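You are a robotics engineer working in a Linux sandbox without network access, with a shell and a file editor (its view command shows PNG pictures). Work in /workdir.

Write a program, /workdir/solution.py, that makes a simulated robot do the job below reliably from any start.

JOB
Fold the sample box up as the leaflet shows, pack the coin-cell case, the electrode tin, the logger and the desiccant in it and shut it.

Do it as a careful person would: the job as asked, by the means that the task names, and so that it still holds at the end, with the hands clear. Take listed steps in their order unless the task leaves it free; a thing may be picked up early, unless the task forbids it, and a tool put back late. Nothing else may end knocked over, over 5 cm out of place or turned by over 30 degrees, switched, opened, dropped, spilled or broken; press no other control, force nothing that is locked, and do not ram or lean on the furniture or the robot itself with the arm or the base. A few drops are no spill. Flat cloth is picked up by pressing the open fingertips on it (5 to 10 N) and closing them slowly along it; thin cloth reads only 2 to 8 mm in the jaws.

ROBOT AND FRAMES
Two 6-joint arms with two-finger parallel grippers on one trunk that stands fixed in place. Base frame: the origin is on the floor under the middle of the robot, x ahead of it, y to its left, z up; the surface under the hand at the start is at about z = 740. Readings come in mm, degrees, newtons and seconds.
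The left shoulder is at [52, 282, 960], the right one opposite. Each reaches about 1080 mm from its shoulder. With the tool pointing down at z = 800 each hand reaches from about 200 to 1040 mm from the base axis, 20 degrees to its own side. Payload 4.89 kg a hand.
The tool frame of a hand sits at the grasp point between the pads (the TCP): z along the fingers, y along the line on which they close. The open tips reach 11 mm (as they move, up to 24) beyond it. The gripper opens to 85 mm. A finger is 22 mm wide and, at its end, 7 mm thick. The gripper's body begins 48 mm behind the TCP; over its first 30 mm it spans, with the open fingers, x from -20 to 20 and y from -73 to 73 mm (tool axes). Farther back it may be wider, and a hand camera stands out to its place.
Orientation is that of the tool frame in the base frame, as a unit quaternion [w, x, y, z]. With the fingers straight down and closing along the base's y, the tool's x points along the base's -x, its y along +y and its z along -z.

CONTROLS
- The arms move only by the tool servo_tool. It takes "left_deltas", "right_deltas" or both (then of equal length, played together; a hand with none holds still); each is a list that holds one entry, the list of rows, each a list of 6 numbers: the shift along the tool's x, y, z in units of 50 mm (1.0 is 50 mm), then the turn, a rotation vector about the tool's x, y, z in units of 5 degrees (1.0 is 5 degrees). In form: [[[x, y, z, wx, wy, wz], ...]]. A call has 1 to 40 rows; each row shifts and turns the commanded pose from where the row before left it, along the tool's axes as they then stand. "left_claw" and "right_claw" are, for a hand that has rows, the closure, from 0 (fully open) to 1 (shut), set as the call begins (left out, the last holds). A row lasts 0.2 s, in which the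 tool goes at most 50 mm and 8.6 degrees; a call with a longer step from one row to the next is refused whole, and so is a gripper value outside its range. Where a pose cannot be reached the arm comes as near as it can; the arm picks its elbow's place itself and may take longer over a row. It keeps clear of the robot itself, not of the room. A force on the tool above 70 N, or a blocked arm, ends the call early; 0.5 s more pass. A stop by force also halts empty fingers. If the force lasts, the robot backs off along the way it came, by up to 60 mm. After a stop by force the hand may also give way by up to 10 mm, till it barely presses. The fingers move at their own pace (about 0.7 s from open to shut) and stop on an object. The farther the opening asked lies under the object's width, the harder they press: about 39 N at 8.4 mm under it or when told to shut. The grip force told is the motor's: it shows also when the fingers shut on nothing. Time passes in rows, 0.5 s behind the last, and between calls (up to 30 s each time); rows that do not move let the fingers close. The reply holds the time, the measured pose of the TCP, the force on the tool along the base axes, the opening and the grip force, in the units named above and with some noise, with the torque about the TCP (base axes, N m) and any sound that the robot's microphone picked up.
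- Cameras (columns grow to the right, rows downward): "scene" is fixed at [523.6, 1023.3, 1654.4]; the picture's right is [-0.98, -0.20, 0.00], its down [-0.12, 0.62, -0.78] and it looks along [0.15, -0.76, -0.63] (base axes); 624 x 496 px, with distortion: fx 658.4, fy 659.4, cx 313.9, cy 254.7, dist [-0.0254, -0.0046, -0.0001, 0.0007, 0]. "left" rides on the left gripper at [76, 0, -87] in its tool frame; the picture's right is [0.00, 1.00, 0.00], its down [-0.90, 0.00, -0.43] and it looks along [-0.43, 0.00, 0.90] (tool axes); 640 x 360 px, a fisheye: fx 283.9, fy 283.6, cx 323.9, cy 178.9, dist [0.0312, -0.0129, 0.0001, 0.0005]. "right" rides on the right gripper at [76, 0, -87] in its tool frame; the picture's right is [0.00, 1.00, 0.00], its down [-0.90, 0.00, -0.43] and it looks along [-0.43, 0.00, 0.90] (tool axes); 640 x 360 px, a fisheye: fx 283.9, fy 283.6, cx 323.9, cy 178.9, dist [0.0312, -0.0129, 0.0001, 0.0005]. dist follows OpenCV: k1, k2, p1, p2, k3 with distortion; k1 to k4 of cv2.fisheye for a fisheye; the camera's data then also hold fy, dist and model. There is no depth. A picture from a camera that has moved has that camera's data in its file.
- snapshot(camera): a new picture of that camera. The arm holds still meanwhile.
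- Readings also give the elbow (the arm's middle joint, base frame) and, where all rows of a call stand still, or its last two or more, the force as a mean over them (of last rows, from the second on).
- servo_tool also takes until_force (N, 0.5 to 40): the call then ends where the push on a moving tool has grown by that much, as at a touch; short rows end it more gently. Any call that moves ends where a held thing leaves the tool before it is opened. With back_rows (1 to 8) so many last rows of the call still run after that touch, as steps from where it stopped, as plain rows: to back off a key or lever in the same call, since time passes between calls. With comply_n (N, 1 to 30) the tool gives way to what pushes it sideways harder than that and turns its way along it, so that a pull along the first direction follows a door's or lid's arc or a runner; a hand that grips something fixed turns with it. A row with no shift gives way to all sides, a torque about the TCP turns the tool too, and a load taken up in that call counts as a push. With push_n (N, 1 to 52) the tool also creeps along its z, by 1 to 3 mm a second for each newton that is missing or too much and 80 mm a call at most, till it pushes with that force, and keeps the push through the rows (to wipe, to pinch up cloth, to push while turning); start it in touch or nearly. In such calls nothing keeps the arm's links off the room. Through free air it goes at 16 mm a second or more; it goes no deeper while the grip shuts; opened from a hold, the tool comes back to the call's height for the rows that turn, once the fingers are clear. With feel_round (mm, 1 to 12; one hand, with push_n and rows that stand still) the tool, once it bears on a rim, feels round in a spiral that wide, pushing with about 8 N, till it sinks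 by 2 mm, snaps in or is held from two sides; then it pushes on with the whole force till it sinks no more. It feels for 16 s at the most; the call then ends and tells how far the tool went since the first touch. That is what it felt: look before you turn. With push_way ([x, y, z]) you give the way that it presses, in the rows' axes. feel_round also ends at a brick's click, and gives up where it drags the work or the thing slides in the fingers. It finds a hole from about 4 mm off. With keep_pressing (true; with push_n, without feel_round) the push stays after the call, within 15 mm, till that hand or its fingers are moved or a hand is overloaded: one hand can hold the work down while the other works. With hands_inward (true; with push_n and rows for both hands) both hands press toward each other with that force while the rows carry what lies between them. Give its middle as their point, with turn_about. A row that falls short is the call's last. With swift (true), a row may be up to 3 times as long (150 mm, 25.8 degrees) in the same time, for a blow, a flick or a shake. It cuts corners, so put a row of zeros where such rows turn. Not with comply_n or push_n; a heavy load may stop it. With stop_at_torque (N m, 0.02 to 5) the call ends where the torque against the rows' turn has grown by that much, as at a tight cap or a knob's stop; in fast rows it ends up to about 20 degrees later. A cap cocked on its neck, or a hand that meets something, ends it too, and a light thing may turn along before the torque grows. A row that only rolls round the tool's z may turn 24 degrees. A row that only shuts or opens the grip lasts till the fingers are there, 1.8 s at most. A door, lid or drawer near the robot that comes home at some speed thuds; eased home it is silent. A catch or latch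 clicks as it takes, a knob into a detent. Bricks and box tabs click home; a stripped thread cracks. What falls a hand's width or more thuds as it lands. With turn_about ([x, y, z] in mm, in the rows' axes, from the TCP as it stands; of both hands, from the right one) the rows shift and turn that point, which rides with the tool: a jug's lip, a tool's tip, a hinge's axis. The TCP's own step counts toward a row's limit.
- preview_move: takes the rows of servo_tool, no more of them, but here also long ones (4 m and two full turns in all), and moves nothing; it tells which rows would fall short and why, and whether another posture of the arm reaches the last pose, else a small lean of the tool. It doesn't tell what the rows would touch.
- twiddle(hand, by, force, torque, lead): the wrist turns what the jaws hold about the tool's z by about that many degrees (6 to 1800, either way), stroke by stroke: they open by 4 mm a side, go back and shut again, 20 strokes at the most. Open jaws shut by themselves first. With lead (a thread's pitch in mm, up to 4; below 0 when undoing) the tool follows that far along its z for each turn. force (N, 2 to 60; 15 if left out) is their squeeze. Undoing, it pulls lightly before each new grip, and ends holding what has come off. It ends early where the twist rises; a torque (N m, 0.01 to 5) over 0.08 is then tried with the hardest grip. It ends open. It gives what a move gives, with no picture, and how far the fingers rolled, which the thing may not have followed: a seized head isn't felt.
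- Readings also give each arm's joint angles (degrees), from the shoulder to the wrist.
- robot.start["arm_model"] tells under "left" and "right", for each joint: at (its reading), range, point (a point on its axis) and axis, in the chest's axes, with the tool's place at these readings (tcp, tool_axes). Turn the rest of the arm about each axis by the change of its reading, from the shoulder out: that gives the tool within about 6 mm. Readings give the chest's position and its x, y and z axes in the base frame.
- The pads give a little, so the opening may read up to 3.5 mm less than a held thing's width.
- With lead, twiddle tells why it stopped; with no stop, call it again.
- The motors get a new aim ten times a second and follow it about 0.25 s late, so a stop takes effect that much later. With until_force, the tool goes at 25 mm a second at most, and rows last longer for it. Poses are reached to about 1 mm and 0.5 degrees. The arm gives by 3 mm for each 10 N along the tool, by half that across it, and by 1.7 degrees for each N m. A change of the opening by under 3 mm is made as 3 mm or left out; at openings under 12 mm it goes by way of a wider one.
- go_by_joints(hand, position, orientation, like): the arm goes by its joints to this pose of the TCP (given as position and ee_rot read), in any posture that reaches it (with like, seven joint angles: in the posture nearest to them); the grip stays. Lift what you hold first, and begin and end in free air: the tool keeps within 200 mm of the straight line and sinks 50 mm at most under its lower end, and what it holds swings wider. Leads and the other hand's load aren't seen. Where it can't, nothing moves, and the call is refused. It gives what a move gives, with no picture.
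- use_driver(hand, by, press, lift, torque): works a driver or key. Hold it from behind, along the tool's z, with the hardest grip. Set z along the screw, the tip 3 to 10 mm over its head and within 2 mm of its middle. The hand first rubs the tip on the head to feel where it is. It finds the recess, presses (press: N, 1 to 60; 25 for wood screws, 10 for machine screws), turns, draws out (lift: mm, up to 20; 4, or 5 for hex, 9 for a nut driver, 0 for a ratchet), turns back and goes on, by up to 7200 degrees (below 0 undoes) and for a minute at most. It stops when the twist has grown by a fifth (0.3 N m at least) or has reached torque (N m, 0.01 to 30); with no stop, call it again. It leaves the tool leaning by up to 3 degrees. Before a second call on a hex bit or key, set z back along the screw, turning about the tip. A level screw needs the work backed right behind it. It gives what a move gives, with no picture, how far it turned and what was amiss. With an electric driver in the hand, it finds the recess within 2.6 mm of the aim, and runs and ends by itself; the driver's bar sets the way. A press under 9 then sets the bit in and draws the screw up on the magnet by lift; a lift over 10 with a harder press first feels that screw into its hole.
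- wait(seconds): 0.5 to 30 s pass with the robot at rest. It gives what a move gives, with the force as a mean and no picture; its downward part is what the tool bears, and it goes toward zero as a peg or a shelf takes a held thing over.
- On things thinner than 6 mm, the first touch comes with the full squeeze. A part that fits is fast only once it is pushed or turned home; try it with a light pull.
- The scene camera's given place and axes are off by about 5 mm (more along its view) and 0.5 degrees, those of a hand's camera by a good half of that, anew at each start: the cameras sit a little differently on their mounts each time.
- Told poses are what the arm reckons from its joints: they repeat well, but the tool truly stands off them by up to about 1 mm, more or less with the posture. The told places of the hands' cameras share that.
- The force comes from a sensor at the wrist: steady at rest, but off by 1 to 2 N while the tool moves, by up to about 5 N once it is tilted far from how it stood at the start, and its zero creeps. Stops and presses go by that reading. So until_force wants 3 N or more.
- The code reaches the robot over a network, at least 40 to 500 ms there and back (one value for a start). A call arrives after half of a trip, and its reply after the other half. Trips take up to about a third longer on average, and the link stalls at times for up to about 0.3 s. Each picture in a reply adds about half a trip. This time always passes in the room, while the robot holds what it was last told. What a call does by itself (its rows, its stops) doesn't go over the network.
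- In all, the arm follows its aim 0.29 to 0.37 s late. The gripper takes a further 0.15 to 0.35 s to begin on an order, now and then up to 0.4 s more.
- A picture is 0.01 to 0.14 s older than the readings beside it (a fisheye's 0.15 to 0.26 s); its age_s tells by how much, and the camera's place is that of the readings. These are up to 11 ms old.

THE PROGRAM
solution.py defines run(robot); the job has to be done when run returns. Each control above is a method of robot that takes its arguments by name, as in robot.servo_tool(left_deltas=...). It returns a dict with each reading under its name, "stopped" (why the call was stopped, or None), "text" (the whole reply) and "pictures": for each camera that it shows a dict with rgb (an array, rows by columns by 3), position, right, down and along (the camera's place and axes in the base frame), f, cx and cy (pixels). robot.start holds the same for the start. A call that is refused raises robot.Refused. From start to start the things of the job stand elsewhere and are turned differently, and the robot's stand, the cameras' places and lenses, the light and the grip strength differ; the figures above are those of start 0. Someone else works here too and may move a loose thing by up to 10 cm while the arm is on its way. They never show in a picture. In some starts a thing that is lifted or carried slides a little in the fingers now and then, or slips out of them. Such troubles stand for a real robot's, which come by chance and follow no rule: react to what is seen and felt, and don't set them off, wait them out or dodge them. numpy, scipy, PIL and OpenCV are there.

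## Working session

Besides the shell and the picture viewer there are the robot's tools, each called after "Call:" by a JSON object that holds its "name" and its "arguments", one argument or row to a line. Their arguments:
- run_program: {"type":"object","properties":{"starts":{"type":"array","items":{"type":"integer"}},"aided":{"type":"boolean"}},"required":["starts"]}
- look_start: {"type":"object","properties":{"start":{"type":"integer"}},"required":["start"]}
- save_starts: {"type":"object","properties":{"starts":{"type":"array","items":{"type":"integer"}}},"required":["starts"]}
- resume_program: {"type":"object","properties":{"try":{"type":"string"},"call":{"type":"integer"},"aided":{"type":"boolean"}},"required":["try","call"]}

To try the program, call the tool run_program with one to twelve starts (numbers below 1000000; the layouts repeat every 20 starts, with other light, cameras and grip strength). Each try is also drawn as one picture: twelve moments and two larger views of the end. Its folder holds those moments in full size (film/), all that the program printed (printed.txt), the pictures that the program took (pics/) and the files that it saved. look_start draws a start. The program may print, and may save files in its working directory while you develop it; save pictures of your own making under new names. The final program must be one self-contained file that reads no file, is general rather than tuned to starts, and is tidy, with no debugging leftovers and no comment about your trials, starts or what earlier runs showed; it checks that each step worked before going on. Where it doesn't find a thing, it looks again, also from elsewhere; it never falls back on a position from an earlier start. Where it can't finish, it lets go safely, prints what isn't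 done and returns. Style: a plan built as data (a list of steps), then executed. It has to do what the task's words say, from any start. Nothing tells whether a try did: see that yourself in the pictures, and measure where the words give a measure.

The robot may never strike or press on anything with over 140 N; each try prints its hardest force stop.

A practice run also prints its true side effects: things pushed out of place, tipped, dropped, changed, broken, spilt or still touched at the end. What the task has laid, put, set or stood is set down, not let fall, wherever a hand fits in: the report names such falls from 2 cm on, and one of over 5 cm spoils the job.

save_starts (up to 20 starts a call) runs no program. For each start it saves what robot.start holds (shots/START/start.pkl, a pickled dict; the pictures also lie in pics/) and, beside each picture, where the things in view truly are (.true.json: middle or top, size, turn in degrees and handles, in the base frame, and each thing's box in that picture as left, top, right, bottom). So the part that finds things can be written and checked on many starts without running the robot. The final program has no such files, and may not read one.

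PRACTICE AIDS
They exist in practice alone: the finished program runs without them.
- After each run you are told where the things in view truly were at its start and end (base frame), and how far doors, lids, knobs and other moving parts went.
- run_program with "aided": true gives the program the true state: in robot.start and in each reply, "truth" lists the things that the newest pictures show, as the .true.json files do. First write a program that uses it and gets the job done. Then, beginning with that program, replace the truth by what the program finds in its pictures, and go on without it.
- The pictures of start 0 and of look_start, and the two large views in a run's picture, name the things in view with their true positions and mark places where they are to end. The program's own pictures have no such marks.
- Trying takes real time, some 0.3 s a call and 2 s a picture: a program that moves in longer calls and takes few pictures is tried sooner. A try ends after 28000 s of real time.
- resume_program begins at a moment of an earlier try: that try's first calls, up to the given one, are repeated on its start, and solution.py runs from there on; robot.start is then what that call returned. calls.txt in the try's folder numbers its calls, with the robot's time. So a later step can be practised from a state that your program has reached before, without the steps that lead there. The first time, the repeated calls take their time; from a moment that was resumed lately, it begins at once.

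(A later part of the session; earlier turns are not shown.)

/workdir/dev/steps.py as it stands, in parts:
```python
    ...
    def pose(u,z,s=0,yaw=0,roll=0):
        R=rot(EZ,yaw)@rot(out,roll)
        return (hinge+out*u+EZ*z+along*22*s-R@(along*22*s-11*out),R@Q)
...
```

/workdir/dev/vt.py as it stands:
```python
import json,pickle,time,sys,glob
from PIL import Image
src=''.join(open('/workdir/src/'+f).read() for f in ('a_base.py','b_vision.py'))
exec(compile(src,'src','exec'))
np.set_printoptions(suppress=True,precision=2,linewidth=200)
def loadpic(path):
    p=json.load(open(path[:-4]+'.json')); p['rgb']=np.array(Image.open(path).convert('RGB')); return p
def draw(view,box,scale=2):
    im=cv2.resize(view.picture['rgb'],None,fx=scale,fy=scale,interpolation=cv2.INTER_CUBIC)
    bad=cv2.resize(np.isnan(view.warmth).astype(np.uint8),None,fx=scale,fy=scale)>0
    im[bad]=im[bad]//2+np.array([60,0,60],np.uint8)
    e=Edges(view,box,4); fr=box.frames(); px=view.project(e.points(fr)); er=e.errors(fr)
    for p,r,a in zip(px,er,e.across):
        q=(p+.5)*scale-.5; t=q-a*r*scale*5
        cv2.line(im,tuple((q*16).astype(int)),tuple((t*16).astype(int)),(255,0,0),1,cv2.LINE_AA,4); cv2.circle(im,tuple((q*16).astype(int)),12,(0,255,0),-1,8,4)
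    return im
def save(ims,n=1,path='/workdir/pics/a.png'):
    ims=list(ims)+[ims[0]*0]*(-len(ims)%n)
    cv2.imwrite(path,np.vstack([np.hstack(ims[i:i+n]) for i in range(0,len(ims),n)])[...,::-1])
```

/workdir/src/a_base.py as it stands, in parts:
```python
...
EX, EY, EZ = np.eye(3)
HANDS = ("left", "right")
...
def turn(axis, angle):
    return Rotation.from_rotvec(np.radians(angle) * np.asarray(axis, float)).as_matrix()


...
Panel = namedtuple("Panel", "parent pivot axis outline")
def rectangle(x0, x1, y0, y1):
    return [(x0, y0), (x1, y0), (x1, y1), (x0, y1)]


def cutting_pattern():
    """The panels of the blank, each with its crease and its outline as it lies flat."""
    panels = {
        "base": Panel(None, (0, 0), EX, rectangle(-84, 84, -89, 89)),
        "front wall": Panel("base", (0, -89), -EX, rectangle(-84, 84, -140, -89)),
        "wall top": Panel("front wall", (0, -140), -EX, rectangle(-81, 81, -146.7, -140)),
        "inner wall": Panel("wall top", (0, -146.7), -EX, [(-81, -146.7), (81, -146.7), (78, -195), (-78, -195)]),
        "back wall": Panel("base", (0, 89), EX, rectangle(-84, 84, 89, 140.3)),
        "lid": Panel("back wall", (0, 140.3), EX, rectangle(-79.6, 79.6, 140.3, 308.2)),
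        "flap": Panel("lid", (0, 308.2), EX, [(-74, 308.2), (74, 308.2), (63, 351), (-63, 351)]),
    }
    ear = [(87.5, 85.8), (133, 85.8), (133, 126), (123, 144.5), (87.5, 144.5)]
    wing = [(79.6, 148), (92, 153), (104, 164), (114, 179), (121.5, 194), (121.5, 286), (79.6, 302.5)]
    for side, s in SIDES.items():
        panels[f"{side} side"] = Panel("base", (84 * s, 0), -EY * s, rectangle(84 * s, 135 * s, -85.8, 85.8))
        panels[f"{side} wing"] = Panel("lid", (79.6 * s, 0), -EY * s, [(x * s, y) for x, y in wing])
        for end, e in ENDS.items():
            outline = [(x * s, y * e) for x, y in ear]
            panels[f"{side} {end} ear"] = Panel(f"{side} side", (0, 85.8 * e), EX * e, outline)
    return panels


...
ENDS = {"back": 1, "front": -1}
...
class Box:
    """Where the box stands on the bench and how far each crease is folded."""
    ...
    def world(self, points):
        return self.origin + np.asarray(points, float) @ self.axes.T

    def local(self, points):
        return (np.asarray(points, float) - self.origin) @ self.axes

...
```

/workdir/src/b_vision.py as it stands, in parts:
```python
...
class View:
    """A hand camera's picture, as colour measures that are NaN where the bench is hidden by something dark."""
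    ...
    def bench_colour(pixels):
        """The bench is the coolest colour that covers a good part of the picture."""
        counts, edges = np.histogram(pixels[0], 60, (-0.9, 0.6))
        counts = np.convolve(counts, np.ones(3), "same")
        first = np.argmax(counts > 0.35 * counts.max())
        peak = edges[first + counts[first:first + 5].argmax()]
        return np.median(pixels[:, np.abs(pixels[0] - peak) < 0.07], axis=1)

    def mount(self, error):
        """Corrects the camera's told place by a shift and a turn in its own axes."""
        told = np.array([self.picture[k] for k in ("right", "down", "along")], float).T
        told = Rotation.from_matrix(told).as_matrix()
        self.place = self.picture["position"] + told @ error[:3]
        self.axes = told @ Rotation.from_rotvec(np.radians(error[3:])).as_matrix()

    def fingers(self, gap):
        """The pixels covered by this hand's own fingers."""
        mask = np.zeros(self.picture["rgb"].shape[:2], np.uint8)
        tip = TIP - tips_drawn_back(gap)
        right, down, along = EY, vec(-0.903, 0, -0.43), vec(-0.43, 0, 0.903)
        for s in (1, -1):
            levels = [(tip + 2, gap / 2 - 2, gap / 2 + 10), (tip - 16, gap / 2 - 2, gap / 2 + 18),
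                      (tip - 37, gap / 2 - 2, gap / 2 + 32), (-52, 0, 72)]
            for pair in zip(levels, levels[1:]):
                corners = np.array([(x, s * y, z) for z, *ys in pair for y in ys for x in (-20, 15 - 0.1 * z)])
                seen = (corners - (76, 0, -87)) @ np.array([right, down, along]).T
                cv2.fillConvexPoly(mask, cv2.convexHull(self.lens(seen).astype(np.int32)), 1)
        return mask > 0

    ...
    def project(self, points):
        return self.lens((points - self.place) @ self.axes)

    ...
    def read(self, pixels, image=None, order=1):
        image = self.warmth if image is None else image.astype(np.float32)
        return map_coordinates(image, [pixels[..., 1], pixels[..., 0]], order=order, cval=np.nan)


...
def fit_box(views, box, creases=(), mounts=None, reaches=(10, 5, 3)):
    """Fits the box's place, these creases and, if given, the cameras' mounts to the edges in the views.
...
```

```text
truly, at the start (base frame, mm): sample box middle [560.0, -34.0, 741.0], turned -29.0 degrees; coin-cell case middle [703.0, -384.0, 748.0], turned -143.0 degrees; sample box inside top [561.0, -32.0, 743.0], turned -29.0 degrees; electrode tin middle [581.0, -486.0, 749.0], turned -119.0 degrees; logger middle [560.0, 383.0, 748.0], turned 29.0 degrees; desiccant middle [504.0, 288.0, 748.0], turned 63.0 degrees; sample box lid middle [669.0, 162.0, 741.0], turned to 0.0 degrees (shut 90.0, open 0.0); sample box inner wall middle [477.0, -184.0, 741.0], turned to 0.0 degrees (shut 90.0, open 0.0); sample box left lid wing middle [584.0, 213.0, 741.0], turned to 0.0 degrees (shut 90.0, open 0.0); sample box right front ear middle [600.0, -187.0, 741.0], turned to -0.0 degrees (shut 90.0, open 0.0); sample box wall top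 middle [491.0, -159.0, 741.0], turned to -0.0 degrees (shut 90.0, open 0.0); sample box back wall middle [616.0, 67.0, 741.0], turned to -0.0 degrees (shut 90.0, open 0.0); sample box left back ear middle [520.0, 119.0, 741.0], turned to 0.0 degrees (shut 90.0, open 0.0); sample box lid flap middle [720.0, 254.0, 741.0], turned to 0.0 degrees (shut 90.0, open 0.0); sample box front wall middle [505.0, -134.0, 741.0], turned to -0.0 degrees (shut 90.0, open 0.0); sample box right lid wing middle [758.0, 117.0, 741.0], turned to 0.0 degrees (shut 90.0, open 0.0)
truly, at the end (base frame, mm): sample box middle [560.0, -34.0, 741.0], turned -29.0 degrees; coin-cell case middle [703.0, -384.0, 748.0], turned -143.0 degrees; sample box inside top [561.0, -32.0, 743.0], turned -29.0 degrees; electrode tin middle [581.0, -486.0, 749.0], turned -119.0 degrees; logger middle [560.0, 383.0, 748.0], turned 29.0 degrees; desiccant middle [504.0, 288.0, 748.0], turned 63.0 degrees; sample box left back ear middle [520.0, 119.0, 741.0], turned to 0.0 degrees (shut 90.0, open 0.0); sample box wall top middle [491.0, -159.0, 741.0], turned to -0.0 degrees (shut 90.0, open 0.0); sample box inner wall middle [477.0, -184.0, 741.0], turned to 0.0 degrees (shut 90.0, open 0.0); sample box right front ear middle [600.0, -187.0, 741.0], turned to -0.0 degrees (shut 90.0, open 0.0); sample box front wall middle [505.0, -134.0, 741.0], turned to -0.0 degrees (shut 90.0, open 0.0); sample box left lid wing middle [584.0, 213.0, 741.0], turned to 0.0 degrees (shut 90.0, open 0.0); sample box back wall middle [616.0, 67.0, 741.0], turned to -0.0 degrees (shut 90.0, open 0.0); sample box lid middle [669.0, 162.0, 741.0], turned to 0.0 degrees (shut 90.0, open 0.0); sample box left side middle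 [464.0, 20.0, 741.0], turned to 0.0 degrees (shut 90.0, open 0.0); sample box right side middle [656.0, -87.0, 741.0], turned to 0.0 degrees (shut 90.0, open 0.0)
truly, parts that move: sample box lid turns from 90 (shut) to 0 (open) degrees: 0 at the start, 0 to 0 on the way, 0 at the end; sample box inner wall turns from 90 (shut) to 0 (open) degrees: 0 at the start, 0 to 0 on the way, 0 at the end; sample box left lid wing turns from 90 (shut) to 0 (open) degrees: 0 at the start, 0 to 0 on the way, 0 at the end; sample box right front ear turns from 90 (shut) to 0 (open) degrees: -0 at the start, -0 to -0 on the way, -0 at the end; sample box wall top turns from 90 (shut) to 0 (open) degrees: -0 at the start, -0 to -0 on the way, -0 at the end; sample box back wall turns from 90 (shut) to 0 (open) degrees: -0 at the start, -0 to -0 on the way, -0 at the end; sample box left back ear turns from 90 (shut) to 0 (open) degrees: 0 at the start, 0 to 0 on the way, 0 at the end; sample box lid flap turns from 90 (shut) to 0 (open) degrees: 0 at the start, 0 to 0 on the way, 0 at the end
2.1 [array([ 0.2, -0.2, -0.4]), array([ 0.1, -0.2,  0.1])] , 1.0]]
7.0 [array([ 0.7,  0.2, -0.7]), array([0.2, 0.2, 0.3])] 
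11.9 [array([ 0.1, -0.3, -0.3]), array([-0.3, -0.3, -0.1])] 
15.7 [array([0.1, 0.6, 0. ]), array([-0.1, -0.3,  0.5])] 
19.9 [array([0.4, 0.7, 0. ]), array([-0.2, -0.3,  0.6])] 
24.5 [array([-0.3,  0.3, -0.3]), array([-0.2, -0.9,  0.5])]

start 29: the program ran to its end; ended at 24 s after 18 calls; force stops 0; side effects: none; picture: runs/035_start29/film.png
truly, at the start (base frame, mm): sample box middle [711.0, -142.0, 741.0], turned 2.0 degrees; coin-cell case middle [800.0, -455.0, 748.0], turned -127.0 degrees; sample box inside top [711.0, -140.0, 743.0], turned 2.0 degrees; electrode tin middle [605.0, -406.0, 749.0], turned -94.0 degrees; logger middle [747.0, 277.0, 748.0], turned 46.0 degrees; desiccant middle [586.0, 334.0, 748.0], turned 73.0 degrees; sample box inner wall middle [718.0, -314.0, 741.0], turned to 0.0 degrees (shut 90.0, open 0.0); sample box wall top middle [717.0, -285.0, 741.0], turned to -0.0 degrees (shut 90.0, open 0.0); sample box left lid wing middle [602.0, 82.0, 741.0], turned to 0.0 degrees (shut 90.0, open 0.0); sample box front wall middle [716.0, -257.0, 741.0], turned to -0.0 degrees (shut 90.0, open 0.0); sample box left front ear middle [606.0, -261.0, 741.0], turned to -0.0 degrees (shut 90.0, open 0.0); sample box left back ear middle [597.0, -32.0, 741.0], turned to 0.0 degrees (shut 90.0, open 0.0); sample box lid middle [702.0, 82.0, 741.0], turned to 0.0 degrees (shut 90.0, open 0.0); sample box right front ear middle [825.0, -252.0, 741.0], turned to -0.0 degrees (shut 90.0, open 0.0); sample box lid flap middle [698.0, 187.0, 741.0], turned to 0.0 degrees (shut 90.0, open 0.0); sample box back wall middle [706.0, -27.0, 741.0], turned to -0.0 degrees (shut 90.0, open 0.0)
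truly, at the end (base frame, mm): sample box middle [711.0, -142.0, 741.0], turned 2.0 degrees; coin-cell case middle [800.0, -455.0, 748.0], turned -127.0 degrees; electrode tin middle [605.0, -406.0, 749.0], turned -94.0 degrees; logger middle [747.0, 277.0, 748.0], turned 46.0 degrees; desiccant middle [586.0, 334.0, 748.0], turned 73.0 degrees; sample box wall top middle [717.0, -285.0, 741.0], turned to -0.0 degrees (shut 90.0, open 0.0); sample box lid middle [702.0, 82.0, 741.0], turned to 0.0 degrees (shut 90.0, open 0.0); sample box inner wall middle [718.0, -314.0, 741.0], turned to 0.0 degrees (shut 90.0, open 0.0); sample box front wall middle [716.0, -257.0, 741.0], turned to -0.0 degrees (shut 90.0, open 0.0); sample box back wall middle [706.0, -27.0, 741.0], turned to -0.0 degrees (shut 90.0, open 0.0); sample box left front ear middle [606.0, -261.0, 741.0], turned to -0.0 degrees (shut 90.0, open 0.0); sample box left lid wing middle [602.0, 82.0, 741.0], turned to 0.0 degrees (shut 90.0, open 0.0); sample box left back ear middle [597.0, -32.0, 741.0], turned to 0.0 degrees (shut 90.0, open 0.0); sample box right lid wing middle [801.0, 90.0, 741.0], turned to 0.0 degrees (shut 90.0, open 0.0); sample box lid flap middle [698.0, 187.0, 741.0], turned to 0.0 degrees (shut 90.0, open 0.0); sample box right back ear middle [816.0, -23.0, 741.0], turned to 0.0 degrees (shut 90.0, open 0.0)
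truly, parts that move: sample box inner wall turns from 90 (shut) to 0 (open) degrees: 0 at the start, 0 to 0 on the way, 0 at the end; sample box wall top turns from 90 (shut) to 0 (open) degrees: -0 at the start, -0 to -0 on the way, -0 at the end; sample box left lid wing turns from 90 (shut) to 0 (open) degrees: 0 at the start, 0 to 0 on the way, 0 at the end; sample box front wall turns from 90 (shut) to 0 (open) degrees: -0 at the start, -0 to -0 on the way, -0 at the end; sample box left front ear turns from 90 (shut) to 0 (open) degrees: -0 at the start, -0 to -0 on the way, -0 at the end; sample box left back ear turns from 90 (shut) to 0 (open) degrees: 0 at the start, 0 to 0 on the way, 0 at the end; sample box lid turns from 90 (shut) to 0 (open) degrees: 0 at the start, 0 to 0 on the way, 0 at the end; sample box right front ear turns from 90 (shut) to 0 (open) degrees: -0 at the start, -0 to -0 on the way, -0 at the end
2.7 [array([ 0.4, -0.4,  0.3]), array([-0.5,  0.3,  0. ])] , 1.0]]
7.0 [array([0.3, 0.4, 0. ]), array([-0.1, -0. , -0.2])] 
11.4 [array([ 0.4,  0. , -0.3]), array([ 0.1, -0.2,  0.1])] 
14.8 [array([ 0.1, -0.1, -0.1]), array([-0.5,  0.4,  0.7])] , 1.0]]
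18.2 [array([ 0.1,  0.2, -0.1]), array([-0.4,  0.4,  0.6])] 
22.3 [array([-0.4,  0.6,  0.5]), array([ 0.3, -0.2,  0.6])]
```

```bash
cd /workdir; ls runs/035_start20/pics | tr '\n' ' '; cat >> dev/vt.py <<'E'
def runviews(folder,gaps=None,refs=None,sel=None):
    refs={} if refs is None else refs; out=[]
    fs=sorted(f for f in glob.glob(folder+'/pics/*.png') if 'scene' not in f and not f.split('/')[-1].startswith('000'))
    for i,f in enumerate(fs):
        if sel is None or i in sel: out.append(View('left' if 'left' in f.split('/')[-1] else 'right',loadpic(f),gaps[i] if gaps else 85,refs))
    return out
P=json.load(open('/workdir/dev/trueposes.json'))
E
cd dev; cat > v4.py <<'E'
exec(open('vt.py').read())
vs=runviews('../runs/035_start25',[85]*8+[0]*4)
b=Box(*P[5]); m={h:np.zeros(6) for h in HANDS}
b,q=fit_box(vs,b,mounts=m); print(b.pose-P[5],q,m)
save([draw(v,b,1) for v in vs],3)
E
python3 v4.py
```

```text
000_left.json 000_left.png 000_right.json 000_right.png 000_scene.json 000_scene.png 002_left.json 002_left.png 003_right.json 003_right.png 006_left.json 006_left.png 007_right.json 007_right.png 009_left.json 009_left.png 010_right.json 010_right.png 013_left.json 013_left.png 014_right.json 014_right.png 016_left.json 016_left.png 017_right.json 017_right.png 020_left.json 020_left.png 021_right.json 021_right.png [-0.07 -1.86  0.09] 0.9482142857142857 {'left': array([ 1.63,  1.01,  0.67, -0.34, -0.01, -0.22]), 'right': array([ 1.88, -1.85,  3.55,  0.12, -0.09, -0.33])}
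```

View /workdir/pics/a.png

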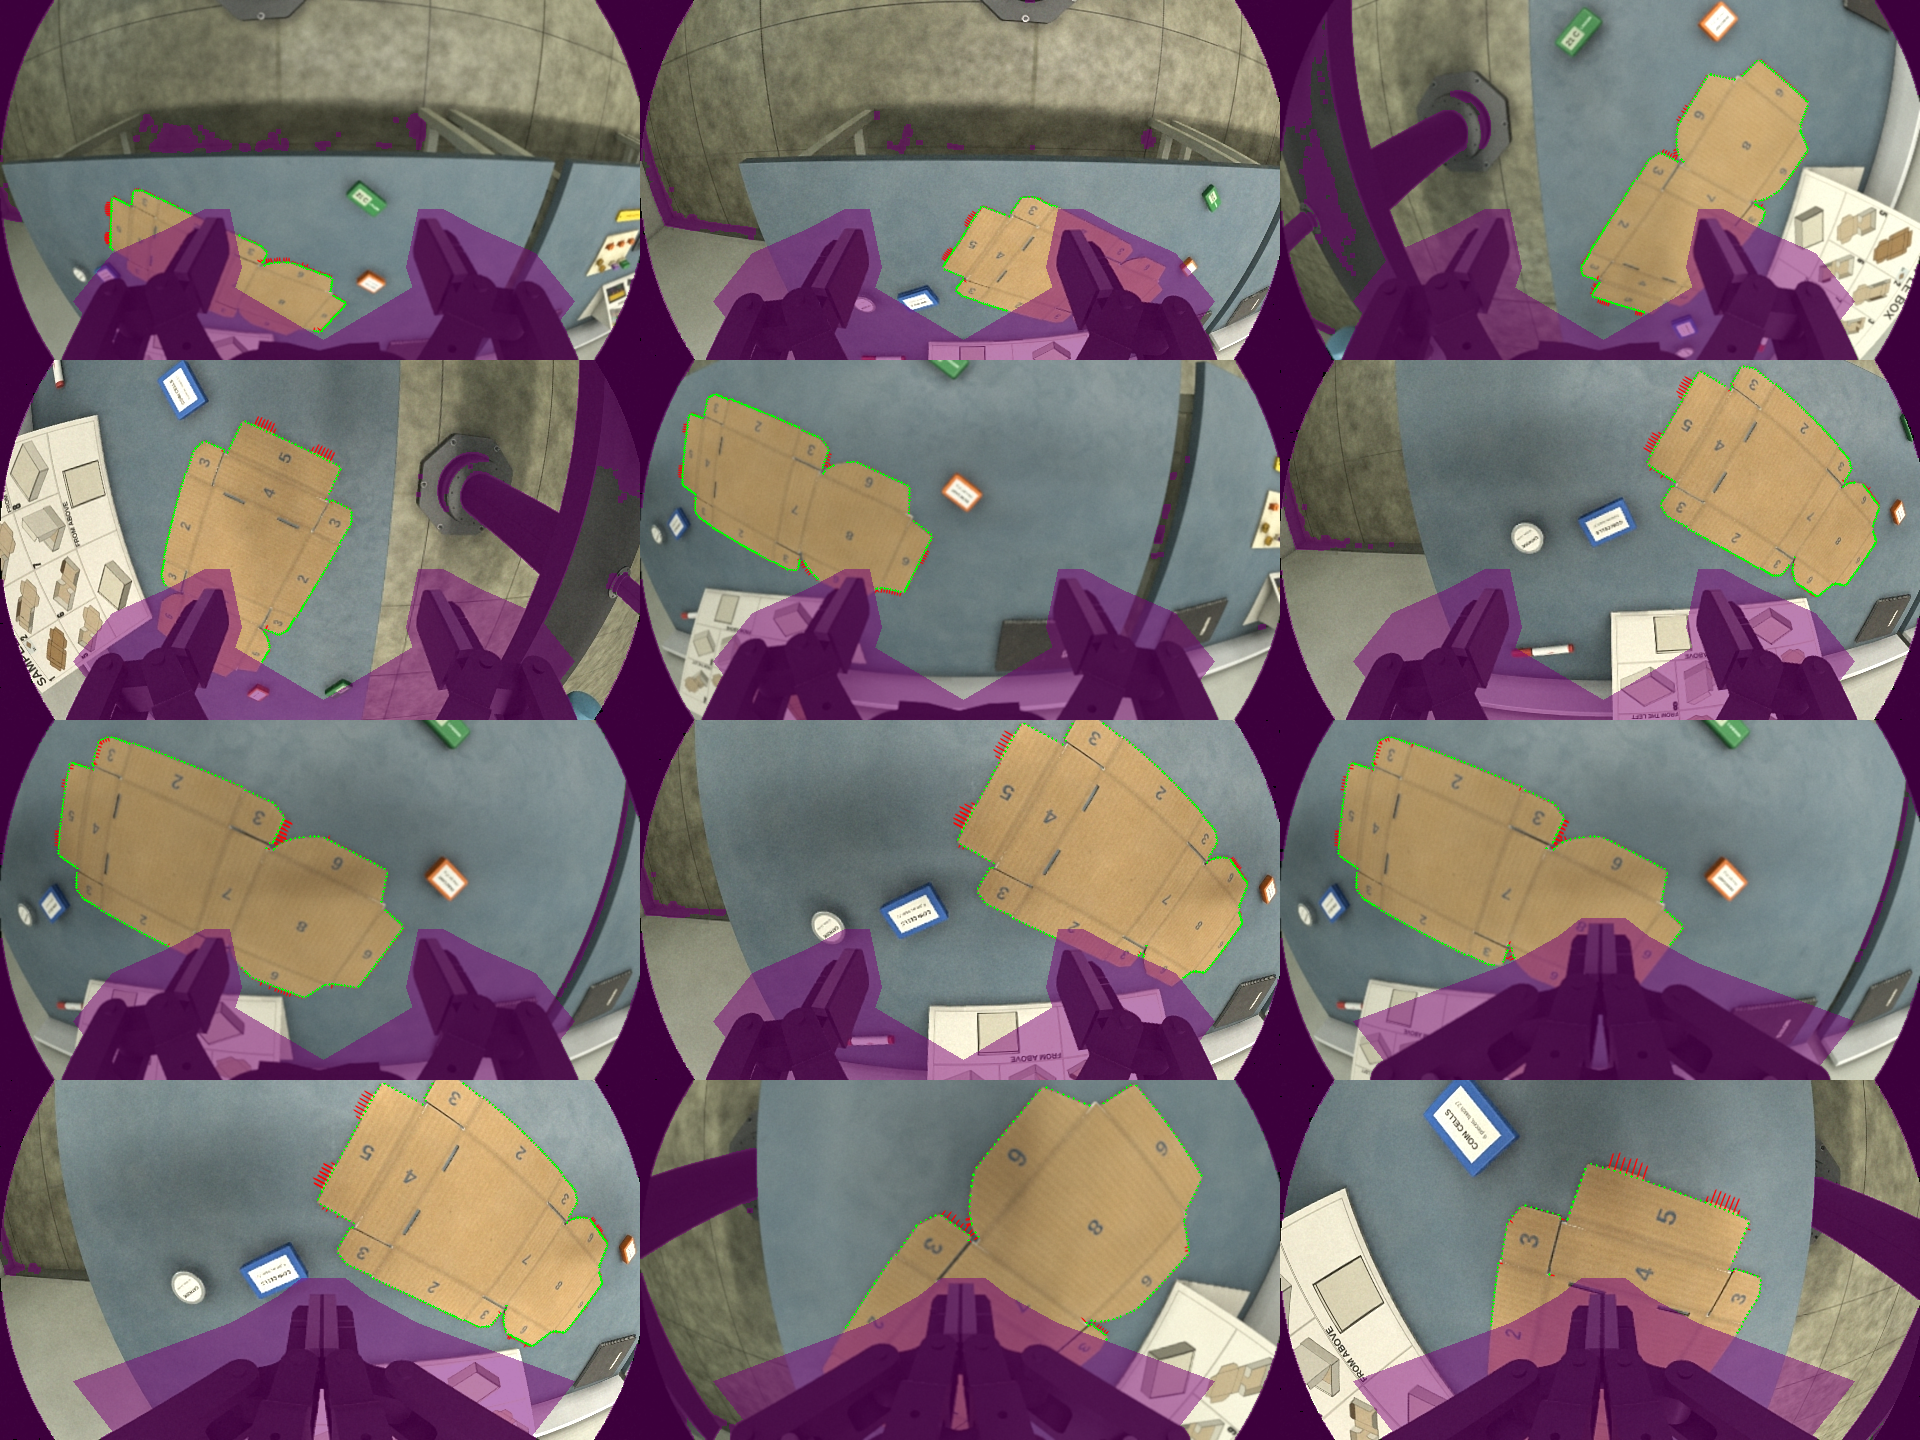

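```bash
cd /workdir/dev; python3 - <<'E'
s=open('../src/b_vision.py').read()
old=s[s.index("            levels = ["):s.index("                seen = (corners")]
new='''            levels = [(tip + 1, 12, gap / 2 - 1, gap / 2 + 9), (tip - 36, 13, gap / 2 - 1, gap / 2 + 20),
                      (tip - 43, 20, gap / 2 - 1, gap / 2 + 28), (-62, 20, 5, 68)]
            for pair in zip(levels, levels[1:]):
                corners = np.array([(x, s * y, z) for z, half, *ys in pair for y in ys for x in (-half, half)])
'''
open('../src/b_vision.py','w').write(s.replace(old,new))
E
cat > v5.py <<'E'
exec(open('vt.py').read())
acc=0;n=0;S=3
gy,gx=np.mgrid[-215:365:1/S,-150:150:1/S]
for k in (0,3,4,5,6,9):
    vs=runviews('../runs/035_start2%d'%k,[85]*8+[0]*4)
    b=Box(*P[k]); m={h:np.zeros(6) for h in HANDS}
    b,q=fit_box(vs,b,mounts=m); print(k,b.pose-P[k],b.local(Box(*P[k]).origin),q)
    for v in vs[2:]:
        pts=b.world(np.stack([gx,gy,gx*0+2.8],-1)); d=pts-v.place; r=np.linalg.norm(d,axis=-1); w=(-d[...,2]/r)**8/r**4
        W=v.read(v.project(pts)); ok=np.isfinite(W); acc=acc+np.where(ok,W,0)*w*ok; n=n+w*ok
A=acc/n; im=cv2.cvtColor(np.clip(A*300,0,255).astype(np.uint8),cv2.COLOR_GRAY2BGR)
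import pickle; pickle.dump(A,open('/tmp/A.pkl','wb'))
def cross(line,c0):
    i=np.nonzero(np.diff(line>0.35))[0]; return [round(c0+(j+(0.35-line[j])/(line[j+1]-line[j]))/S,1) for j in i]
for x in (0,20,26,30,45,60,66,70,76,90,100,110,120,126,130):
    print('x',x,cross(A[:,int((150+x)*S)],-215),cross(A[:,int((150-x)*S)],-215))
for y in (-196,-190,-170,-150,-140,-132,-120,0,100,120,128,135,140,150,155,160,170,180,190,200,250,284,290,298,305,312,330,348):
    print('y',y,cross(A[int((215+y)*S)],-150))
save([draw(v,b,1) for v in vs[6:10]],2)
E
python3 v5.py
```

```text
0 [ 0.82  1.85 -0.11] [-0.56  1.95  0.  ] 0.8613861386138614
3 [ 0.83  1.46 -0.12] [-0.81  1.47  0.  ] 0.9138082673702727
4 [ 0.38 -0.3   0.02] [-0.33  0.35  0.  ] 0.7908689248895434
5 [-0.03 -1.86  0.09] [-0.81  1.67  0.  ] 0.9508035421449655
6 [-1.43  0.15 -0.11] [1.44 0.12 0.  ] 0.9126010176593834
9 [ 0.11 -1.8  -0.08] [-0.04  1.8   0.  ] 0.9194202898550725
x 0 [np.float64(-195.3), np.float64(-176.2), np.float64(-173.4), np.float64(226.8), np.float64(229.0), np.float64(351.7)] [np.float64(-195.3), np.float64(-176.2), np.float64(-173.4), np.float64(226.8), np.float64(229.0), np.float64(351.7)]
x 20 [np.float64(-195.3), np.float64(351.7)] [np.float64(-195.3), np.float64(351.7)]
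x 26 [np.float64(-195.4), np.float64(351.7)] [np.float64(-195.3), np.float64(351.7)]
x 30 [np.float64(-197.5), np.float64(351.7)] [np.float64(-197.1), np.float64(351.7)]
x 45 [np.float64(-198.3), np.float64(-83.2), np.float64(-80.6), np.float64(351.8)] [np.float64(-198.3), np.float64(-83.1), np.float64(-80.6), np.float64(351.7)]
x 60 [np.float64(-198.1), np.float64(-83.1), np.float64(-80.9), np.float64(351.5)] [np.float64(-198.1), np.float64(-82.9), np.float64(-81.1), np.float64(351.4)]
x 66 [np.float64(-195.4), np.float64(342.5)] [np.float64(-195.3), np.float64(340.2)]
x 70 [np.float64(-195.3), np.float64(326.6)] [np.float64(-195.3), np.float64(325.9)]
x 76 [np.float64(-195.1), np.float64(308.7)] [np.float64(-195.1), np.float64(309.0)]
x 90 [np.float64(-145.3), np.float64(147.0), np.float64(150.4), np.float64(298.3)] [np.float64(-145.3), np.float64(146.8), np.float64(150.5), np.float64(298.6)]
x 100 [np.float64(-145.3), np.float64(146.6), np.float64(159.1), np.float64(227.1), np.float64(229.5), np.float64(294.3)] [np.float64(-145.3), np.float64(146.7), np.float64(158.9), np.float64(226.9), np.float64(229.9), np.float64(294.6)]
x 110 [np.float64(-145.4), np.float64(146.6), np.float64(172.4), np.float64(290.3)] [np.float64(-145.3), np.float64(146.8), np.float64(172.0), np.float64(290.8)]
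x 120 [np.float64(-145.2), np.float64(146.0), np.float64(191.0), np.float64(285.9)] [np.float64(-145.2), np.float64(146.6), np.float64(189.9), np.float64(286.5)]
x 126 [np.float64(-138.8), np.float64(138.8)] [np.float64(-139.0), np.float64(140.5)]
x 130 [np.float64(-130.7), np.float64(130.7)] [np.float64(-130.9), np.float64(132.4)]
y -196 [np.float64(-63.8), np.float64(-28.5), np.float64(27.9), np.float64(63.8)]
y -190 [np.float64(-78.9), np.float64(78.5)]
y -170 [np.float64(-80.1), np.float64(79.8)]
y -150 [np.float64(-81.3), np.float64(81.0)]
y -140 [np.float64(-125.5), np.float64(-85.4), np.float64(-83.0), np.float64(82.6), np.float64(85.1), np.float64(125.4)]
y -132 [np.float64(-129.5), np.float64(129.4)]
y -120 [np.float64(-133.1), np.float64(133.0)]
y 0 [np.float64(-135.2), np.float64(134.9)]
y 100 [np.float64(-133.2), np.float64(132.6)]
y 120 [np.float64(-133.2), np.float64(132.6)]
y 128 [np.float64(-132.1), np.float64(131.2)]
y 135 [np.float64(-128.7), np.float64(127.9)]
y 140 [np.float64(-126.2), np.float64(125.4)]
y 150 [np.float64(-89.3), np.float64(89.5)]
y 155 [np.float64(-96.1), np.float64(96.0)]
y 160 [np.float64(-101.1), np.float64(100.8)]
y 170 [np.float64(-108.7), np.float64(108.3)]
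y 180 [np.float64(-114.8), np.float64(114.5)]
y 190 [np.float64(-120.0), np.float64(119.5)]
y 200 [np.float64(-122.4), np.float64(121.9)]
y 250 [np.float64(-122.3), np.float64(121.9)]
y 284 [np.float64(-122.0), np.float64(121.5)]
y 290 [np.float64(-111.9), np.float64(110.7)]
y 298 [np.float64(-91.4), np.float64(90.7)]
y 305 [np.float64(-79.5), np.float64(79.3)]
y 312 [np.float64(-74.0), np.float64(73.6)]
y 330 [np.float64(-68.9), np.float64(69.2)]
y 348 [np.float64(-63.7), np.float64(64.4)]
```

View /workdir/pics/a.png

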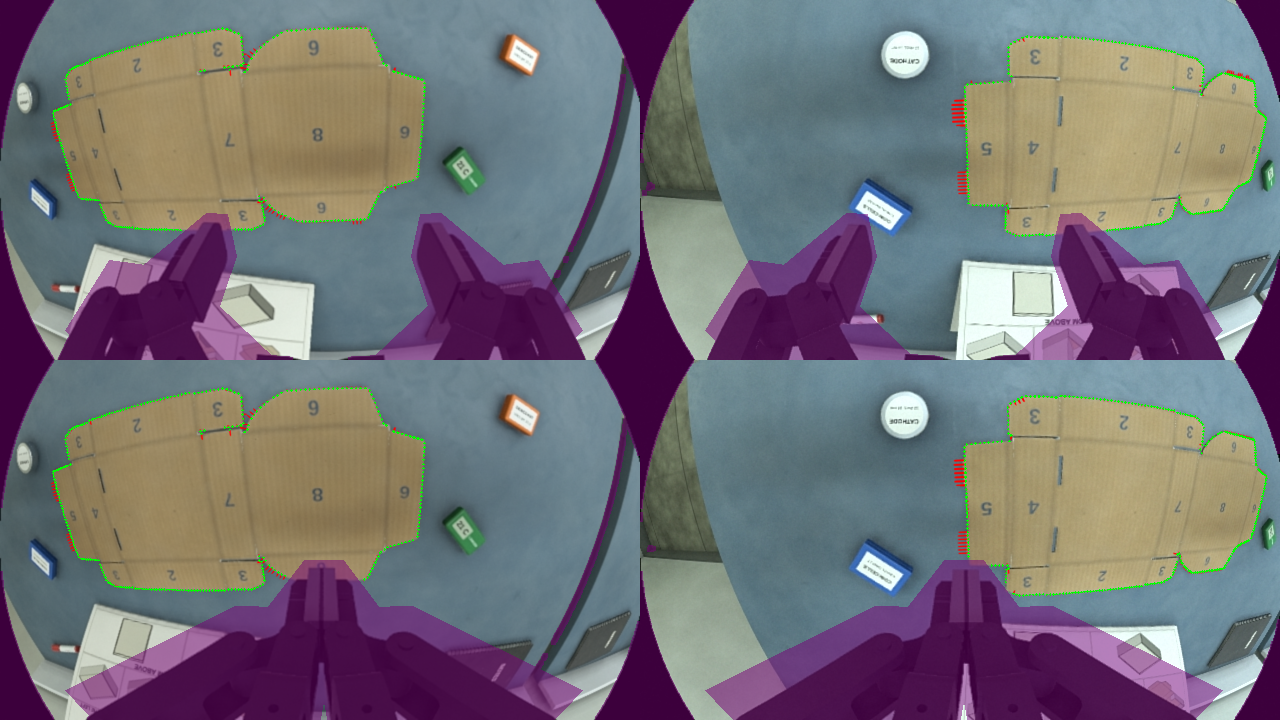

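```bash
cd /workdir/dev; python3 - <<'E'
s=open('../src/a_base.py').read()
s=s.replace("(78, -195), (-78, -195)","(78.3, -196), (-78.3, -196)")
s=s.replace("ear = [(87.5, 85.8), (133, 85.8), (133, 126), (123, 144.5), (87.5, 144.5)]","ear = [(86, 85.8), (133, 85.8), (133, 125), (122.3, 146), (86, 146)]")
s=s.replace("wing = [(79.6, 148), (92, 153), (104, 164), (114, 179), (121.5, 194), (121.5, 286), (79.6, 302.5)]","wing = [(79.6, 145), (90, 149.5), (101, 159), (112, 174.5), (122, 193.5), (122, 284.7), (79.6, 302)]")
s=s.replace('''        for end, e in ENDS.items():
''','''        panels[f"{side} tab"] = Panel("inner wall", (0, -196), -EX, rectangle(28 * s, 64 * s, -199, -196))
        for end, e in ENDS.items():
''')
open('../src/a_base.py','w').write(s)
E
cat > v6.py <<'E'
exec(open('vt.py').read())
gx,gy=np.mgrid[300:1100:4,-750:750:4]
pts=np.stack([gx,gy,gx*0+740.],-1); ims=[]
for k in range(10):
    vs=runviews('../runs/035_start2%d'%k,[85]*8+[0]*4)
    b=Box(*P[k]); m={h:np.zeros(6) for h in HANDS}
    b,q=fit_box(vs,b,mounts=m); m2={h:np.zeros(6) for h in HANDS}; b2,q2=fit_box(vs[:6],b,mounts=m2)
    b3,q3=fit_box(vs[6:8],b) if [v.mount(m2[v.hand]) for v in vs] else 0
    print(k,b.local(Box(*P[k]).origin)[:2],round(q,2),b.local(b2.origin)[:2],b.local(b3.origin)[:2],b3.pose[2]-b.pose[2],m['left'],m2['left'])
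    seen=0;ben=0
    for v in vs[:8]:
        px=v.project(pts); W,G,L=(v.read(px,i) for i in (v.warmth,v.green,v.light))
        seen=seen+np.isfinite(W); ben=ben+((np.abs(W)<0.12)&(np.abs(G)<0.08)&(L>-0.6))
    im=np.stack([(ben>0)*120,ben/np.maximum(seen,1)*255,(seen==0)*255],-1).astype(np.uint8)
    ims.append(np.ascontiguousarray(im[::-1,::-1]))
save(ims,4)
E
python3 v6.py
```

```text
0 [-0.68  1.11] 0.93 [0.25 0.16] [ 0.1  -0.21] -0.0189241793078736 [ 0.53  2.68  6.64  0.05 -0.22  0.16] [ 0.44  3.2   6.14  0.08 -0.19  0.15]
1 [ 0.24 -0.14] 0.99 [-0.17  0.4 ] [ 0.18 -0.11] 0.030161149475716797 [ 0.33 -1.58 -3.1  -0.05 -0.1   0.29] [ 0.22 -0.99 -3.07  0.01 -0.12  0.28]
2 [0.9  0.16] 1.0 [0.14 0.2 ] [0.08 0.54] 0.032042672621425794 [ 0.43 -2.37 -1.05  0.12 -0.16 -0.15] [ 0.5  -2.33 -1.35  0.1  -0.1  -0.19]
3 [-0.97  0.61] 1.0 [0.08 0.05] [-0.02  0.01] 0.003195781553785082 [-0.97  1.75  2.37  0.27  0.01 -0.09] [-0.98  1.6   2.42  0.26  0.01 -0.16]
4 [-0.4  -0.49] 0.85 [0.3  0.26] [ 0.51 -0.21] 0.01627189885796021 [-0.54 -1.48  0.31 -0.19 -0.01 -0.2 ] [-1.1  -0.25 -0.48 -0.08  0.11 -0.17]
5 [-1.14  0.69] 1.0 [0.31 0.03] [0.2  0.36] -0.015140367198888782 [ 2.03  1.02  0.13 -0.36 -0.   -0.29] [ 2.08  1.56  0.21 -0.36  0.02 -0.26]
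6 [ 1.27 -0.73] 1.0 [-0.07  0.3 ] [ 0.06 -0.24] -0.026308055871368197 [ 3.63 -1.59  4.64 -0.09 -0.02 -0.35] [ 3.91 -0.64  4.29 -0.02 -0.02 -0.3 ]
7 [-0.49 -0.28] 0.92 [0.26 0.06] [ 0.33 -0.15] 0.02604385452471547 [-0.49  0.77  5.07  0.1  -0.19 -0.08] [-1.5   0.67  4.55  0.04 -0.06 -0.03]
8 [ 1.1 -0.6] 1.0 [-0.    0.31] [0.24 0.04] 0.03993066146103885 [ 2.9  -1.98 -1.81 -0.08 -0.03  0.18] [ 2.39 -1.95 -1.82 -0.09  0.05  0.18]
9 [-0.2   0.92] 1.0 [-0.08  0.18] [-0.07  0.  ] 0.018812663363001914 [ 1.5  -0.15  5.55  0.06 -0.01  0.07] [ 1.59  0.09  5.45  0.1  -0.01  0.06]
```

View /workdir/pics/a.png

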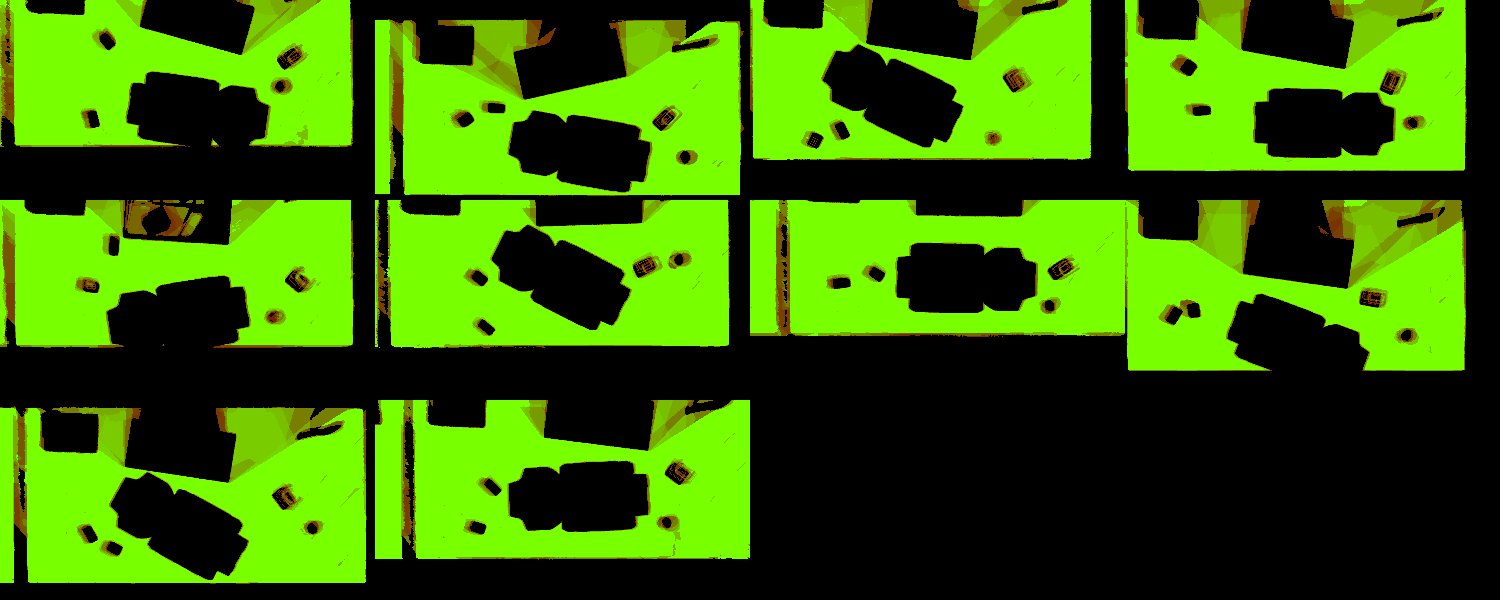

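```bash
cd /workdir/dev; cat > v7.py <<'E'
exec(open('vt.py').read())
IT={}
for k in range(20):
    for f in glob.glob('../shots/%d/pics/*.true.json'%k):
        for t in json.load(open(f))['things']: IT.setdefault(k,{})[t['name']]=t
json.dump(IT,open('items.json','w'))
for k in range(10):
    refs={}; vs=runviews('../runs/035_start2%d'%k,[85]*8+[0]*4,refs)
    b=Box(*P[k]); m={h:np.zeros(6) for h in HANDS}
    b,q=fit_box(vs[:6],b,mounts=m); [v.mount(m[v.hand]) for v in vs]
    def col(pts):
        r=[]
        for v in vs[2:8]:
            px=v.project(pts); c=np.array([v.read(px,i) for i in (v.warmth,v.green,v.light)]).T
            if np.isfinite(c).all() and v.project(pts[0]+EZ*0).size and np.linalg.norm(pts[0]-v.place)<520: r.append(np.median(c,0))
        return np.array(r)
    def ring(n,a,c):
        t=IT[k][n]; R=turn(EZ,t['yaw']); p=np.array([(u*a,w*c,0) for u in (-1,-.5,0,.5,1) for w in (-1,1)]+[(u*a,w*c,0) for u in (-1,1) for w in (-.5,0,.5)])
        r=col(np.r_[t['centre'][:2],757]+p@R.T); return '%s'%(np.median(r,0).round(2) if len(r) else '-')
    r=col(b.world([(x,y,3) for x in (-50,0,50) for y in (-40,40)]))
    own=np.array([View.bench_colour(np.array([v.warmth,v.green,v.light])[:,np.isfinite(v.warmth)&(v.light>-.5)]) for v in vs])
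    print(k,'ref',refs['left'],refs['right'],'drift',own.min(0),own.max(0),'\n   brown',np.median(r,0),'case',ring('coin-cell case',34,22),'tin',ring('electrode tin',16,16),'log',ring('logger',30,14),'des',ring('desiccant',22,15))
    if k==4: save([v.picture['rgb'] for v in vs[2:4]]+[cv2.applyColorMap(np.clip(np.nan_to_num(v.warmth)*200+100,0,255).astype(np.uint8),cv2.COLORMAP_TURBO)[...,::-1] for v in vs[2:4]],2)
E
python3 v7.py
```

```text
0 ref [-0.31  0.07  4.82] [-0.27  0.07  4.85] drift [-0.01 -0.   -0.13] [0.02 0.   0.04] 
   brown [0.73 0.04 0.12] case [-0.62 -0.06 -0.19] tin [ 0.27 -0.02  0.58] log [ 0.07  0.46 -0.3 ] des [ 0.94 -0.06  0.23]
1 ref [-0.17  0.03  4.75] [-0.13  0.05  4.66] drift [-0.  -0.  -0.1] [0.01 0.   0.01] 
   brown [0.72 0.04 0.29] case [-0.66 -0.06  0.02] tin [ 0.24 -0.01  0.77] log [ 0.06  0.39 -0.28] des [ 0.64 -0.07  0.16]
2 ref [-0.09  0.05  4.9 ] [-0.1   0.04  4.96] drift [-0.   -0.   -0.24] [0.01 0.   0.02] 
   brown [0.7  0.04 0.05] case [-0.65 -0.05 -0.19] tin [ 0.15 -0.03  0.5 ] log [ 0.06  0.47 -0.5 ] des -
3 ref [-0.08  0.04  4.79] [-0.1   0.05  4.64] drift [-0.01 -0.   -0.12] [0.02 0.   0.02] 
   brown [0.72 0.04 0.01] case [-0.62 -0.08 -0.12] tin [ 0.24 -0.    0.58] log [ 0.06  0.36 -0.2 ] des [ 0.94 -0.05  0.09]
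4 ref [-0.04  0.06  4.98] [-0.11  0.05  4.81] drift [-0.01 -0.   -0.17] [0.01 0.   0.02] 
   brown [0.71 0.04 0.16] case [-0.67 -0.06 -0.25] tin [ 0.19 -0.02  0.65] log [ 0.06  0.38 -0.21] des [ 0.84 -0.02  0.16]
5 ref [-0.16  0.06  4.87] [-0.13  0.05  4.94] drift [-0.   -0.   -0.13] [0.02 0.   0.02] 
   brown [0.71 0.04 0.1 ] case [-0.69 -0.06 -0.24] tin [ 0.24 -0.01  0.49] log [ 0.08  0.33 -0.22] des [ 0.81 -0.07  0.08]
6 ref [-0.17  0.05  4.86] [-0.07  0.04  4.79] drift [-0.   -0.   -0.15] [ 0.02 -0.    0.03] 
   brown [0.72 0.04 0.09] case [-0.67 -0.06 -0.23] tin [ 0.26 -0.01  0.53] log [ 0.06  0.4  -0.21] des [ 0.97 -0.05  0.17]
7 ref [-0.09  0.07  4.53] [-0.1   0.07  4.64] drift [-0.01 -0.   -0.22] [0.01 0.   0.25] 
   brown [0.74 0.03 0.21] case [-0.53 -0.09 -0.12] tin [ 0.25 -0.01  0.44] log [0.06 0.39 0.  ] des [ 0.94 -0.07  0.41]
8 ref [-0.19  0.07  4.86] [-0.18  0.08  4.87] drift [-0.   -0.   -0.05] [0.01 0.   0.1 ] 
   brown [0.7  0.03 0.26] case [-0.61 -0.07 -0.  ] tin [ 0.23 -0.04  0.65] log [ 0.03  0.38 -0.28] des [ 0.91 -0.07  0.13]
9 ref [-0.28  0.06  4.87] [-0.34  0.07  4.87] drift [-0.   -0.   -0.14] [0.03 0.   0.08] 
   brown [0.73 0.04 0.16] case [-0.66 -0.05 -0.26] tin [ 0.29 -0.03  0.65] log [ 0.05  0.43 -0.3 ] des [ 0.62 -0.08  0.13]
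```

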